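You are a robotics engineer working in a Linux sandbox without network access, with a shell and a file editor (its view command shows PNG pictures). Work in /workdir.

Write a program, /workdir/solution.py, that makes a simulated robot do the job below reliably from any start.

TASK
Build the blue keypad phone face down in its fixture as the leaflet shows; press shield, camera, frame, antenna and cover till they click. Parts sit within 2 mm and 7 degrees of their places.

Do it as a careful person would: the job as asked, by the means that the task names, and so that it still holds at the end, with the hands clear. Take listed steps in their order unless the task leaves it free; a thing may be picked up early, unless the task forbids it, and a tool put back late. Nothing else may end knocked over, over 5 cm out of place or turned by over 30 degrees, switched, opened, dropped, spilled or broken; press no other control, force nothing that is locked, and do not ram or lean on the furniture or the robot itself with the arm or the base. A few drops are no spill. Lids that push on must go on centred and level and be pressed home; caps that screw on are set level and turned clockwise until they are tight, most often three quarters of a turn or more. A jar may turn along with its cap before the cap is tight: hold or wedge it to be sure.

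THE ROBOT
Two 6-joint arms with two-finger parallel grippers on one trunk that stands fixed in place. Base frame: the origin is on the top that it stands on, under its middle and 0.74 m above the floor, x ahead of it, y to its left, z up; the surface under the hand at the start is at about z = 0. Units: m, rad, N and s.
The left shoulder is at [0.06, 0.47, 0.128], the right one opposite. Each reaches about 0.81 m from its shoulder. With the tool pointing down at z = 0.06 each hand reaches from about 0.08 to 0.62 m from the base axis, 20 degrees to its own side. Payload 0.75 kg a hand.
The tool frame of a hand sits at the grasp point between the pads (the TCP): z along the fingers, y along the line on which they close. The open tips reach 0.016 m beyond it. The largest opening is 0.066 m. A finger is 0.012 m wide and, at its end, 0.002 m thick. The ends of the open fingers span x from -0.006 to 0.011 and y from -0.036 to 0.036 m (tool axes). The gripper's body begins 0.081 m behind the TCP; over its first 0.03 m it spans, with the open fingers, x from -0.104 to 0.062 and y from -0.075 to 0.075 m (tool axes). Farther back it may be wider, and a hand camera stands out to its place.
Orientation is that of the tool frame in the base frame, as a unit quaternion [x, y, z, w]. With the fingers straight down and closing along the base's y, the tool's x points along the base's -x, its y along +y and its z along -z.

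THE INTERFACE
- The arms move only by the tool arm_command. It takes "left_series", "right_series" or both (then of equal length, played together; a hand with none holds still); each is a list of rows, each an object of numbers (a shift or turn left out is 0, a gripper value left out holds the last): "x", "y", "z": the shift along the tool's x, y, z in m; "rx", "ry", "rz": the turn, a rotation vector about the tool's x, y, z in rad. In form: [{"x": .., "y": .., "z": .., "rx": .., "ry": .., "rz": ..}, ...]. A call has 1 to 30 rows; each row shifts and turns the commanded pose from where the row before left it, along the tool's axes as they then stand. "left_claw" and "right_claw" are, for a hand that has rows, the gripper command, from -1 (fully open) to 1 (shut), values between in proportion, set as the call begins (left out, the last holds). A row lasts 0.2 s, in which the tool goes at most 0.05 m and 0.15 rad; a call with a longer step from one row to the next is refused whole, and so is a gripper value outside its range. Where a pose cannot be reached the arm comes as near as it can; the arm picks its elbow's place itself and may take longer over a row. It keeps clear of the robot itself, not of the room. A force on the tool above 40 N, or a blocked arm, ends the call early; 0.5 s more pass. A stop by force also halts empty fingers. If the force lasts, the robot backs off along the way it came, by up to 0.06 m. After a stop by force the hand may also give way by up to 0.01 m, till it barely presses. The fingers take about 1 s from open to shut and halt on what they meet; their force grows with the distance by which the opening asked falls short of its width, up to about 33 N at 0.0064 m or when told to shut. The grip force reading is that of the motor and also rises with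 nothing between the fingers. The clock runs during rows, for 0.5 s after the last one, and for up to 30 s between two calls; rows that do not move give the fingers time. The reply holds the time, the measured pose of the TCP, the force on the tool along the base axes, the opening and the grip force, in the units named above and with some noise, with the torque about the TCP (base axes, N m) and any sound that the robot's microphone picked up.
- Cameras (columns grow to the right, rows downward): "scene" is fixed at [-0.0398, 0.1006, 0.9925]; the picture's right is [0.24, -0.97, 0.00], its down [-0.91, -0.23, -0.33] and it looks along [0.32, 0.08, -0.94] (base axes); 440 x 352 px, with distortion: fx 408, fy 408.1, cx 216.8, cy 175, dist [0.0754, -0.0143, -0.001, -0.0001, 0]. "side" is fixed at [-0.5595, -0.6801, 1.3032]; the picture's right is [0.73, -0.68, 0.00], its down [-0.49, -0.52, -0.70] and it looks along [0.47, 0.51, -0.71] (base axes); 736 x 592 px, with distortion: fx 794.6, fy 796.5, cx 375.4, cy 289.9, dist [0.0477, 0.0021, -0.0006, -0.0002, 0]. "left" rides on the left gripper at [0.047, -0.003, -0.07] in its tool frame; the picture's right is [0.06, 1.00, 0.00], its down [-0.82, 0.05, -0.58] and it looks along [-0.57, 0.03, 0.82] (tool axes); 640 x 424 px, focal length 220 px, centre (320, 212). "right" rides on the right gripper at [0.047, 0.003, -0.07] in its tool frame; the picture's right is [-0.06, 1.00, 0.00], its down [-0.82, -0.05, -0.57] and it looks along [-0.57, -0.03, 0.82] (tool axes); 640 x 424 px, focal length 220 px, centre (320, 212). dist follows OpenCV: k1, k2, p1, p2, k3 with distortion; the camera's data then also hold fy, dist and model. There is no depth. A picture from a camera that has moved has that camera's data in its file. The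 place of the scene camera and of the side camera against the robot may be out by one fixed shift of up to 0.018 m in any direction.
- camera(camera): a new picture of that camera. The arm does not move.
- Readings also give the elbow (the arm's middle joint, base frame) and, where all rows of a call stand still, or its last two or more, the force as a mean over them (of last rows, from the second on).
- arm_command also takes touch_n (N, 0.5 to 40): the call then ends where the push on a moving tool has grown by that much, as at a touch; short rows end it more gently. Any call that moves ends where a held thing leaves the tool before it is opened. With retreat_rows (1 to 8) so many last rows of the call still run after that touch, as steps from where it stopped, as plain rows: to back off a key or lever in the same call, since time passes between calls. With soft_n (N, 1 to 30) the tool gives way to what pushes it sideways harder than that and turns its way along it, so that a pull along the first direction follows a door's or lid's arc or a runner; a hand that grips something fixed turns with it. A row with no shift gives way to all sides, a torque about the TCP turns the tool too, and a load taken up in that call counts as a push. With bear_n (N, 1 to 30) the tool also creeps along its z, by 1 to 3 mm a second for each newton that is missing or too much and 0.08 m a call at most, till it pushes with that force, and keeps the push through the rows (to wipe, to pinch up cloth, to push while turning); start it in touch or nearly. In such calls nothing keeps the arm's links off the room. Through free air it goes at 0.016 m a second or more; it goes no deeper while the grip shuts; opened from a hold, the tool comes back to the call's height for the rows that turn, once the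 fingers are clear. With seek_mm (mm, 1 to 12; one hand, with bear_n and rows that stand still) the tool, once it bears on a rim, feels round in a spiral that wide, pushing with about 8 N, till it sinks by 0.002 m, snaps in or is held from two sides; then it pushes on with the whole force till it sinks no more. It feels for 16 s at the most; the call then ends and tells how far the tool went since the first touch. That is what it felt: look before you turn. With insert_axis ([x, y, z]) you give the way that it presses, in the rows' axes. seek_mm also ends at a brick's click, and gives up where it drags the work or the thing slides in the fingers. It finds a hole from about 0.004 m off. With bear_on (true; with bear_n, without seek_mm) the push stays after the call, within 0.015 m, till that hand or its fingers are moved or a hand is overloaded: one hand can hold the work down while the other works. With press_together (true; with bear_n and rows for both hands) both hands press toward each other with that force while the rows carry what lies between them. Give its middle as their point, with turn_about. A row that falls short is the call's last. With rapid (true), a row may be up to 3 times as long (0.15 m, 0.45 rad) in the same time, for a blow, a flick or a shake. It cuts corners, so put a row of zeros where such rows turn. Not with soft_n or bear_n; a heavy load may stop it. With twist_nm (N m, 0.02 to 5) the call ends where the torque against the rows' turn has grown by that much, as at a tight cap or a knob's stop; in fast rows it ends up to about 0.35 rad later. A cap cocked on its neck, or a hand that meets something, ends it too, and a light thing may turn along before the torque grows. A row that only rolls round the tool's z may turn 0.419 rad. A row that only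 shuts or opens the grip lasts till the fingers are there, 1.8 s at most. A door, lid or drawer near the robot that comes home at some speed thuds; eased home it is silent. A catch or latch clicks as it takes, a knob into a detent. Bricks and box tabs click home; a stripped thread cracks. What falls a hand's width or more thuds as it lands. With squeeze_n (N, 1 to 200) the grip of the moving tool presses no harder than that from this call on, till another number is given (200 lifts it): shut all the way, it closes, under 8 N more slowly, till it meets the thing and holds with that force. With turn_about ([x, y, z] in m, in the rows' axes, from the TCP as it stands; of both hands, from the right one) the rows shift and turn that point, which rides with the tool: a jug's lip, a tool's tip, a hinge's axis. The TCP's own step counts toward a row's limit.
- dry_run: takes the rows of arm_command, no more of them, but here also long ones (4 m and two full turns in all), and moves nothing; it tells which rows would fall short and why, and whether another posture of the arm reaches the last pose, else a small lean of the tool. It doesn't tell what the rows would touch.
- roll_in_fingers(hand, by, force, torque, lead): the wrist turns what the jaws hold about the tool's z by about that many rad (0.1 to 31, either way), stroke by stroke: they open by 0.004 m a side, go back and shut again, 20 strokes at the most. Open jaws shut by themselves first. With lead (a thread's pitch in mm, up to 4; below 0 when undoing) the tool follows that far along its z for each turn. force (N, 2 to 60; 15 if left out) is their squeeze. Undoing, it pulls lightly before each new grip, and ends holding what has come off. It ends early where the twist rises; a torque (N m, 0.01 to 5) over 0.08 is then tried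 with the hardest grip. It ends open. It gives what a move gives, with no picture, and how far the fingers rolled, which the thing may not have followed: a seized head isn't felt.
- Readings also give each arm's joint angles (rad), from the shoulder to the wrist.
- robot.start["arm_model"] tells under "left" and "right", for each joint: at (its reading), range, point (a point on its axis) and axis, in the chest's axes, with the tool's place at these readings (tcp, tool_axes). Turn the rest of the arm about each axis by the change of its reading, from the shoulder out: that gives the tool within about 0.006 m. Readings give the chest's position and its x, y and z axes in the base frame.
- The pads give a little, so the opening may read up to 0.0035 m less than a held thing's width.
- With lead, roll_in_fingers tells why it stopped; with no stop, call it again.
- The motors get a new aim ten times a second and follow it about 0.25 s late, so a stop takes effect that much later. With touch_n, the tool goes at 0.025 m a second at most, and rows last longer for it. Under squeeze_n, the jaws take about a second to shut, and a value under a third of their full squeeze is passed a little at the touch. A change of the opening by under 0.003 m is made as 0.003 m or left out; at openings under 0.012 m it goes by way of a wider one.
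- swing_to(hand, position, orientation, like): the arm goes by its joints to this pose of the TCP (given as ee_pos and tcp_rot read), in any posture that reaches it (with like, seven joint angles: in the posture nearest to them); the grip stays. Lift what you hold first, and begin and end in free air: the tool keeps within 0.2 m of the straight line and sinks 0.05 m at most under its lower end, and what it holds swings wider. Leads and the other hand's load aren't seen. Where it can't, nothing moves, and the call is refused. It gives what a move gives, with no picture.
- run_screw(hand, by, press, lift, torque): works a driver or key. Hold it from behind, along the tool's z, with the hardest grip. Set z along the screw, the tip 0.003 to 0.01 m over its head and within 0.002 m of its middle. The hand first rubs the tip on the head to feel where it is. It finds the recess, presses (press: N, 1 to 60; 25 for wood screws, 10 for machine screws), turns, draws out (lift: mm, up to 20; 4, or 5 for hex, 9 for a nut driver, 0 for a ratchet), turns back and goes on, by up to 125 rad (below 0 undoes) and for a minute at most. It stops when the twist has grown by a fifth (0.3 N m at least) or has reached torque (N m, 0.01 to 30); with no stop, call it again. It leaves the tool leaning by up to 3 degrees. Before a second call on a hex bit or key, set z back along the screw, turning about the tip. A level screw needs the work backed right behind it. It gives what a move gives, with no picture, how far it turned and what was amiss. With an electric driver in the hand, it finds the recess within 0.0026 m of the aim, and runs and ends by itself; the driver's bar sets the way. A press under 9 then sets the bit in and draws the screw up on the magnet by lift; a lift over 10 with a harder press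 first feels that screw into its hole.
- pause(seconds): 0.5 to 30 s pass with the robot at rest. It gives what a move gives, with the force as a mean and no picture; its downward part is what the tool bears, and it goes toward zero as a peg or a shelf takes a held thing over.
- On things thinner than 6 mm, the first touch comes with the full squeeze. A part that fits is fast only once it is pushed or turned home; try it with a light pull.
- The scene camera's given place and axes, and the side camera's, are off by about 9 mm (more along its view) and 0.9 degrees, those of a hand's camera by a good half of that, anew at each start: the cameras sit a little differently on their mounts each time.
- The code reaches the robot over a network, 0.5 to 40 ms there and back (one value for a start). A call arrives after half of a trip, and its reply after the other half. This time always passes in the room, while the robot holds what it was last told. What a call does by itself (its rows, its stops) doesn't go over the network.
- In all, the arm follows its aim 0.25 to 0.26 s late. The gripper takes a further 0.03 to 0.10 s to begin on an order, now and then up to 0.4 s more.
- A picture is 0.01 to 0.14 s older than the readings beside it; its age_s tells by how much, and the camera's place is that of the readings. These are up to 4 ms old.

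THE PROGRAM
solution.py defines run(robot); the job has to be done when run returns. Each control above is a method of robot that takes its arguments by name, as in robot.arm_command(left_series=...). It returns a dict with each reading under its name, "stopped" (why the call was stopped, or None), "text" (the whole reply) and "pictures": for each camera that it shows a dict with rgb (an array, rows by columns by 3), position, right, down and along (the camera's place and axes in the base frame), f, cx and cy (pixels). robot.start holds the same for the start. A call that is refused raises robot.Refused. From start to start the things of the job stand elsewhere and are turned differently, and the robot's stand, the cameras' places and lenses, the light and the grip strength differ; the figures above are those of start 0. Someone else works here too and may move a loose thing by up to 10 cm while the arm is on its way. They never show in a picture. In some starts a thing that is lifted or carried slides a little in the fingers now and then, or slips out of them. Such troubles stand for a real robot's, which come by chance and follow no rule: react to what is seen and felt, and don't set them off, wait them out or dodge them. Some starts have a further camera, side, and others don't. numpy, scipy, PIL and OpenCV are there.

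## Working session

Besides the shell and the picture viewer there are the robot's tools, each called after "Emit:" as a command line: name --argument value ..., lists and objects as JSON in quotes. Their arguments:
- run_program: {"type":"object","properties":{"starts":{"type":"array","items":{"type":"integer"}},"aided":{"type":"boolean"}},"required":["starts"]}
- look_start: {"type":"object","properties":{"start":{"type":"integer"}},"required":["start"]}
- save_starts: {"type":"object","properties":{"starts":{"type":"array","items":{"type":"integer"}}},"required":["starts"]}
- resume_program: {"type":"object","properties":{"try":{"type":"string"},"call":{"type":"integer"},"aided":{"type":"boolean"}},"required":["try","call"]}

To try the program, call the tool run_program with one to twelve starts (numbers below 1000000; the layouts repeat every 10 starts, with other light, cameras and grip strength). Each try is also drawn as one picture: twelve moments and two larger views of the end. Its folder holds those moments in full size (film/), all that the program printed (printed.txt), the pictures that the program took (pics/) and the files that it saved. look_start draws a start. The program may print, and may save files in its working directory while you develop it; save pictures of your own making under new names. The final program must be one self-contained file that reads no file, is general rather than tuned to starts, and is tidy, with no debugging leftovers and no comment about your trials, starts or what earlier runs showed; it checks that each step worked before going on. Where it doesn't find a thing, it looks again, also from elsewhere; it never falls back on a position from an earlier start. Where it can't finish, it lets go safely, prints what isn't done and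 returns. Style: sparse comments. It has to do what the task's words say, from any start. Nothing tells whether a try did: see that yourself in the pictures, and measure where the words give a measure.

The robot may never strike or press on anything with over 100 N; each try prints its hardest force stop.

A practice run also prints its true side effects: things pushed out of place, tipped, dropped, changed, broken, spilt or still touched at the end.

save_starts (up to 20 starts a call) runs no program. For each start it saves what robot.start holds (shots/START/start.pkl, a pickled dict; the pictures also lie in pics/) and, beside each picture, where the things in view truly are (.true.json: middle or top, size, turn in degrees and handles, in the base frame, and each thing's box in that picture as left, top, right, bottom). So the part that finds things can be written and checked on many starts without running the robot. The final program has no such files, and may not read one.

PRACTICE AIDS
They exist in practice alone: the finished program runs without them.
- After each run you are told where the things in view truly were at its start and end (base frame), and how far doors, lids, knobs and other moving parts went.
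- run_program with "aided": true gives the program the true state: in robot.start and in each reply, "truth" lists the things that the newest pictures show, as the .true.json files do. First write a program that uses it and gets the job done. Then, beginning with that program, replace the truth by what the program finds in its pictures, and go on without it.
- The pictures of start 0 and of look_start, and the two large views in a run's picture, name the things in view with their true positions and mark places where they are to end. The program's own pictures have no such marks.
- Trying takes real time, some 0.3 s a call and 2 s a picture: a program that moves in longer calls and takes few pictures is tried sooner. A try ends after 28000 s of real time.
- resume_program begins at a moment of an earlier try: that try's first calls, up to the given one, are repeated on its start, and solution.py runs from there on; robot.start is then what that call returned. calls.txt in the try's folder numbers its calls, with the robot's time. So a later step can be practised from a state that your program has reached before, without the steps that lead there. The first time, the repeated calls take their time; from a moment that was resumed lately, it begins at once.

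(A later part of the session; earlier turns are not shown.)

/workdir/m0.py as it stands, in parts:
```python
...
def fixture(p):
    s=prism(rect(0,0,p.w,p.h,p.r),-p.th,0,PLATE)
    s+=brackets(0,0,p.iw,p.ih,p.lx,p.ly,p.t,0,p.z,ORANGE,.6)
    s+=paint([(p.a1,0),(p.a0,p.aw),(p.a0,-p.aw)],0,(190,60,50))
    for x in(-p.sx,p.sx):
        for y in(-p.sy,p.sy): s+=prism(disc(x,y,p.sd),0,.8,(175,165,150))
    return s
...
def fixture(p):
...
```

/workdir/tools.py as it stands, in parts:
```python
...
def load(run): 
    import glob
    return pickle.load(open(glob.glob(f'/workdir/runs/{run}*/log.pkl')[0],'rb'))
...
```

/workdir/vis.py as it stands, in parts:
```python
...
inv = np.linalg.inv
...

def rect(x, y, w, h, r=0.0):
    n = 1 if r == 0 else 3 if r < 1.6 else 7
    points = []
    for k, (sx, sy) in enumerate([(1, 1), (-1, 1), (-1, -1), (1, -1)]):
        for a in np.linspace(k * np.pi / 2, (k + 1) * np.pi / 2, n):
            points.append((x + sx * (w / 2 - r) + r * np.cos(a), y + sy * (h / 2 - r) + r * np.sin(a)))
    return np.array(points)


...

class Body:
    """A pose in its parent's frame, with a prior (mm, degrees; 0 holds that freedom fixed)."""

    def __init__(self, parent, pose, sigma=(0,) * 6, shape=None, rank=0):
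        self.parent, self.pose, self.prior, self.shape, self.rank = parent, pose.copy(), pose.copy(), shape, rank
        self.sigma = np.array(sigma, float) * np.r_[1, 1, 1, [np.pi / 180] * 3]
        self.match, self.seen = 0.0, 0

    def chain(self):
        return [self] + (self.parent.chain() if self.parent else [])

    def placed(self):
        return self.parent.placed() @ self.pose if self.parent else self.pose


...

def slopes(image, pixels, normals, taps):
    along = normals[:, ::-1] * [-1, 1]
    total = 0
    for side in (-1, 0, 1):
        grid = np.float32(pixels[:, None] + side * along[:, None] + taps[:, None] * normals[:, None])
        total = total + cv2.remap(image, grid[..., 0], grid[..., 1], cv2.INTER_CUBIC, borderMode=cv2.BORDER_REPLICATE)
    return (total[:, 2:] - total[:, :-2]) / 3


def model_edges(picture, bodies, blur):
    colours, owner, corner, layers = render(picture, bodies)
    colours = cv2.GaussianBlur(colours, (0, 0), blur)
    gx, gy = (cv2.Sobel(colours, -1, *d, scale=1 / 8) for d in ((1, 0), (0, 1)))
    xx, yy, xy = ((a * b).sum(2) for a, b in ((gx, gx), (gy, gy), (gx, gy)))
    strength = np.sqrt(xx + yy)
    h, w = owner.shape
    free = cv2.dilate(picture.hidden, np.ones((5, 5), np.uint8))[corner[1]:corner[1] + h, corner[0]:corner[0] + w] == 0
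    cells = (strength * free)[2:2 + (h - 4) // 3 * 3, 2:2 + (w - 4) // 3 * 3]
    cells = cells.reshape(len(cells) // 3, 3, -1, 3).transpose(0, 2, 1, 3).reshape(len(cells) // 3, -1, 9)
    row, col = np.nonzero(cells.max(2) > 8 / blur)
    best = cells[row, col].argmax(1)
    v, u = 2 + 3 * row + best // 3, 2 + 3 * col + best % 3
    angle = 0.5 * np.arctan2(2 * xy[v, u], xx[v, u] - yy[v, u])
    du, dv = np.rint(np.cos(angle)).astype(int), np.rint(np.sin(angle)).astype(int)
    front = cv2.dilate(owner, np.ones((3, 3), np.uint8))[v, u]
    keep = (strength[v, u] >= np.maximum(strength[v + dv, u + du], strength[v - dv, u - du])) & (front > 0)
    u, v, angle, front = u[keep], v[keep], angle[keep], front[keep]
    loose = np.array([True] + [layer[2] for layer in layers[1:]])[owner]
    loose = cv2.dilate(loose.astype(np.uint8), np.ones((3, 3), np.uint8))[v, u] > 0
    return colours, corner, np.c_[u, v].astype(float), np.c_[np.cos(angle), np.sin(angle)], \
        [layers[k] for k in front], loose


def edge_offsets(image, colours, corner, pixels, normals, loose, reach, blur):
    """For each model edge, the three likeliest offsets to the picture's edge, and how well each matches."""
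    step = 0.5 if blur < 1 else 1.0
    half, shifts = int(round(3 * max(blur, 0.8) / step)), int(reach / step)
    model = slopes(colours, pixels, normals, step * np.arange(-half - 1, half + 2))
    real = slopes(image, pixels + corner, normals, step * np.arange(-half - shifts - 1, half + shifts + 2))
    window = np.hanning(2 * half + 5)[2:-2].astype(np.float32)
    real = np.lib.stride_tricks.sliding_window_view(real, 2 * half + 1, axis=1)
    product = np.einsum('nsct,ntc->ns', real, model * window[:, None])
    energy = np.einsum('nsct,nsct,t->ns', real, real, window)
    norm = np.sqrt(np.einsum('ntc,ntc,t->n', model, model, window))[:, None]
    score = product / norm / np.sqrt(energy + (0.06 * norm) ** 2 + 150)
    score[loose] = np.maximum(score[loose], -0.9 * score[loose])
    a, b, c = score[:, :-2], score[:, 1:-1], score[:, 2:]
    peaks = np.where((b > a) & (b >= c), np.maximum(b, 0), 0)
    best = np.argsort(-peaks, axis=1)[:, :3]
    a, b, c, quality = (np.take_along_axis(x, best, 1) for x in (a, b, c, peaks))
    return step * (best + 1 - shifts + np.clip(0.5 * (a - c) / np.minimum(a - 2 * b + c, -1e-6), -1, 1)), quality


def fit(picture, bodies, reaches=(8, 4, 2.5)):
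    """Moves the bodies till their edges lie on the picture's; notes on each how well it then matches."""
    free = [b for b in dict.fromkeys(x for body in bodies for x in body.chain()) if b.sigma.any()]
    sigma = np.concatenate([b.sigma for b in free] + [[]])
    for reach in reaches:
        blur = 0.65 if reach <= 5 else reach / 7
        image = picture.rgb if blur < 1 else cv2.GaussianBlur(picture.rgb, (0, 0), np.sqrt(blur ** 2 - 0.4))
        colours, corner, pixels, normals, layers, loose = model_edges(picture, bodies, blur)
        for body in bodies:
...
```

View /workdir/v/a.png

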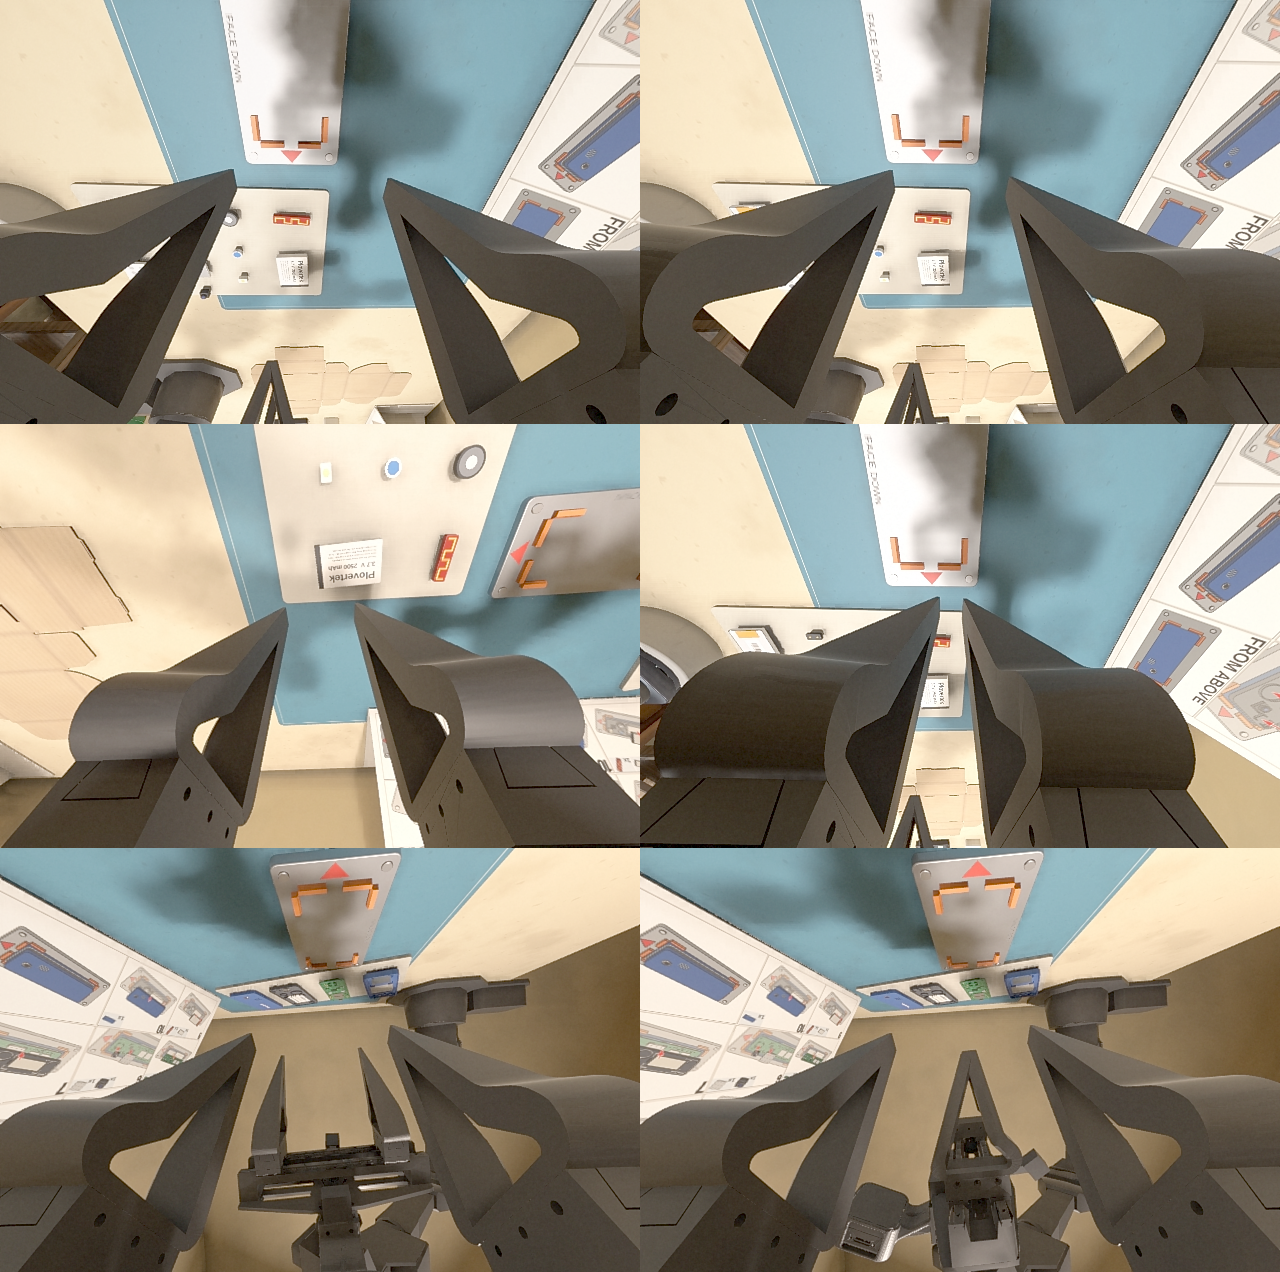

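```bash
mkdir -p /workdir/src && cd /workdir && cat > src/a_geometry.py <<'E'
"""Builds the keypad phone in its fixture. Lengths are in mm; a part's x axis points to the phone's top."""
import cv2
import numpy as np
from numpy.linalg import inv, norm
from scipy.linalg import block_diag
from scipy.spatial.transform import Rotation


# ---------------------------------------------------------------- geometry

def twist(v):
    T = np.eye(4)
    T[:3, :3] = cv2.Rodrigues(np.array(v[3:], float))[0]
    T[:3, 3] = v[:3]
    return T


def untwist(T):
    return np.r_[T[:3, 3], Rotation.from_matrix(T[:3, :3]).as_rotvec()]


def frame(x=0.0, y=0.0, z=0.0, yaw=0.0):
    return twist((x, y, z, 0, 0, np.radians(yaw)))


def tilted(pitch, roll=0.0):
    return twist((0, 0, 0, 0, -np.radians(pitch), 0)) @ twist((0, 0, 0, np.radians(roll), 0, 0))


DOWN = np.diag([-1.0, 1, -1, 1])
DEGREES = np.r_[1, 1, 1, [np.pi / 180] * 3]


def moved(T, points):
    return np.asarray(points, float) @ T[:3, :3].T + T[:3, 3]


def heading(T):
    return np.degrees(np.arctan2(T[1, 0], T[0, 0]))


def lean(T):
    return np.degrees(np.arccos(min(abs(T[2, 2]), 1)))


def adjoint(T):
    A = np.zeros((6, 6))
    A[:3, :3] = A[3:, 3:] = T[:3, :3]
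    A[:3, 3:] = np.cross(T[:3, 3], T[:3, :3].T).T
    return A


def forward(side, q):
    """The tool's pose and the joints' screws; side is 1 for the left arm and -1 for the right."""
    roll, bend = np.array([0.0, 0, -side]), np.array([0.0, 1, 0])
    links = [(0, 0, roll), (0, 0, bend), (60, 300, bend), (0, 300, roll), (0, 0, bend), (0, 0, roll)]
    T, screws = frame(60, 470 * side, 128.2), []
    for (x, z, axis), angle in zip(links, q):
        T = T @ twist((x, 0, z, *(axis * angle)))
        axis = T[:3, :3] @ axis
        screws.append(np.r_[np.cross(T[:3, 3], axis), axis])
    return T @ frame(z=199.7), np.array(screws).T


def inverse(side, T):
    """Joint angles for a tool pose, or for the nearest one where it lies out of reach."""
    x, y, z = T[:3, 3] - 199.7 * T[:3, 2] - (60, 470 * side, 128.2)
    upper, kink = np.hypot(300, 60), np.arctan2(60, 300)
    elbow = np.arccos(np.clip((x * x + y * y + z * z - upper ** 2 - 300 ** 2) / (600 * upper), -1, 1))
    shoulder = np.arctan2(np.hypot(x, y), z) - np.arctan2(300 * np.sin(elbow), upper + 300 * np.cos(elbow))
    waist = np.arctan2(y, x)
    M = (frame(yaw=np.degrees(waist)) @ twist((0, 0, 0, 0, shoulder + elbow, 0)))[:3, :3].T @ T[:3, :3]
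    return np.array([-side * waist, shoulder - kink, elbow + kink, -side * np.arctan2(M[1, 2], M[0, 2]),
                     np.arccos(min(M[2, 2], 1)), -side * np.arctan2(M[2, 1], -M[2, 0])])


E
cat > src/b_world.py <<'E'
# ---------------------------------------------------------------- what is known, as one Kalman filter

class World:
    def __init__(self):
        self.bodies, self.P = [], np.zeros((0, 0))

    def shift(self, step):
        for body in self.bodies:
            body.shift(step[body.slot])

    def snapshot(self):
        return [(body.parent, body.state.copy()) for body in self.bodies], self.P.copy()

    def restore(self, snapshot):
        for body, (parent, state) in zip(self.bodies, snapshot[0]):
            body.parent, body.state = parent, state.copy()
        self.P = snapshot[1].copy()

    def measure(self, H, surprise, sigma):
        gain = self.P @ H.T @ inv(H @ self.P @ H.T + np.diag(np.square(sigma)))
        self.P = self.P - gain @ H @ self.P
        self.shift(gain @ surprise)


class Body:
    """A pose in its parent's frame, uncertain by sigma (mm and degrees along its own axes)."""

    def __init__(self, world, parent, state, sigma, shape=None):
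        self.world, self.parent, self.state, self.shape, self.sigma = world, parent, state, shape, sigma
        self.slot = slice(len(world.P), len(world.P) + 6)
        self.match, self.seen = 0.0, 0
        world.bodies.append(self)
        world.P = block_diag(world.P, np.zeros((6, 6)))
        self.loosen(sigma)

    def local(self):
        return self.state, adjoint(self.state)

    def shift(self, step):
        self.state = self.state @ twist(step)

    def pose(self):
        return self.parent.pose() @ self.local()[0] if self.parent else self.local()[0]

    def screws(self):
        if self.parent:
            J, above = self.parent.screws(), adjoint(self.parent.pose())
        else:
            J, above = np.zeros((6, len(self.world.P))), np.eye(6)
        J[:, self.slot] = above @ self.local()[1]
        return J

    def against(self, other):
        """How the filter's state moves this body against another, along its own axes."""
        return adjoint(inv(self.pose())) @ (self.screws() - (other.screws() if other else 0))

    def doubt(self, other):
        G = self.against(other)
        return np.sqrt(np.maximum(np.diag(G @ self.world.P @ G.T), 0)) / DEGREES

    def loosen(self, sigma):
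        self.world.P[self.slot, self.slot] += np.diag((DEGREES * sigma) ** 2)

    def put(self, parent, state, sigma):
        self.parent, self.state = parent, state
        self.world.P[self.slot] = self.world.P[:, self.slot] = 0
        self.loosen(sigma)

    def attach(self, parent):
        F = np.eye(len(self.world.P))
        F[self.slot] = self.against(parent)
        self.world.P = F @ self.world.P @ F.T
        self.parent, self.state = parent, inv(parent.pose()) @ self.pose() if parent else self.pose()

    def fade(self, keep):
        self.state = twist(keep * untwist(self.state))
        self.world.P[self.slot] *= keep
        self.world.P[:, self.slot] *= keep
        self.loosen(np.sqrt(1 - keep ** 2) * np.array(self.sigma))


class Linkage(Body):
    """An arm at its joint readings; its state is the errors of those readings."""

    def __init__(self, world, base, side):
        super().__init__(world, base, np.zeros(6), (0.005, 0.015, 0.015, 1.5, 2.5, 4))
        self.side, self.readings, self.cached = side, np.zeros(6), (None, None)

    def local(self):
        q = self.readings + self.state
        if not np.array_equal(q, self.cached[0]):
            self.cached = q, forward(self.side, q)
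        return self.cached[1]

    def shift(self, step):
        self.state = self.state + step


E
python - <<'E'
import re
s=open('/workdir/vis.py').read()
shapes=s[s.index('def rect('):s.index('class Body')]
slopes=s[s.index('def slopes('):s.index('def model_edges')]
offs=s[s.index('def edge_offsets'):s.index('def fit(')]
open('/workdir/src/c_shapes.py','w').write('# ---------------------------------------------------------------- shapes\n\n'+shapes)
E
python - <<'E'
import json,glob
for s in range(10):
    d={}
    for f in glob.glob(f'/workdir/shots/{s}/**/*.true.json',recursive=True):
        j=json.load(open(f));j=j if isinstance(j,list) else j.get('things',j)
        for t in j:
            if t['name']=='parts board': d[tuple(t['centre'])]=(t['size'],t['yaw'],t['foot_top_z'])
    print(s,d)
print(j[:2])
E
```

```text
0 {(0.211, -0.045, 0.007): ([0.19, 0.276, 0.013], -91.0, [0.0, 0.013])}
1 {(0.34, -0.069, 0.007): ([0.19, 0.276, 0.013], -60.0, [0.0, 0.013])}
2 {(0.27, -0.094, 0.007): ([0.19, 0.276, 0.013], -77.0, [0.0, 0.013])}
3 {(0.3, -0.045, 0.007): ([0.19, 0.276, 0.013], -116.0, [0.0, 0.013])}
4 {(0.333, -0.099, 0.007): ([0.19, 0.276, 0.013], -85.0, [0.0, 0.013])}
5 {(0.345, -0.034, 0.007): ([0.19, 0.276, 0.013], -93.0, [0.0, 0.013])}
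6 {(0.245, -0.058, 0.007): ([0.19, 0.276, 0.013], -111.0, [0.0, 0.013])}
7 {(0.278, -0.104, 0.007): ([0.19, 0.276, 0.013], -93.0, [0.0, 0.013])}
8 {(0.297, -0.102, 0.007): ([0.19, 0.276, 0.013], -101.0, [0.0, 0.013])}
9 {(0.337, -0.062, 0.007): ([0.19, 0.276, 0.013], -72.0, [0.0, 0.013])}
[{'name': 'front shell', 'centre': [0.229, 0.43, 0.018], 'size': [0.134, 0.056, 0.01], 'yaw': -96.0, 'tilt': 0, 'foot_top_z': [0.013, 0.023], 'box': [363, 0, 500, 17]}, {'name': 'green main board', 'centre': [0.312, 0.418, 0.015], 'size': [0.126, 0.044, 0.004], 'yaw': -100.0, 'tilt': 0, 'foot_top_z': [0.013, 0.017], 'box': [343, 39, 465, 108]}]
```

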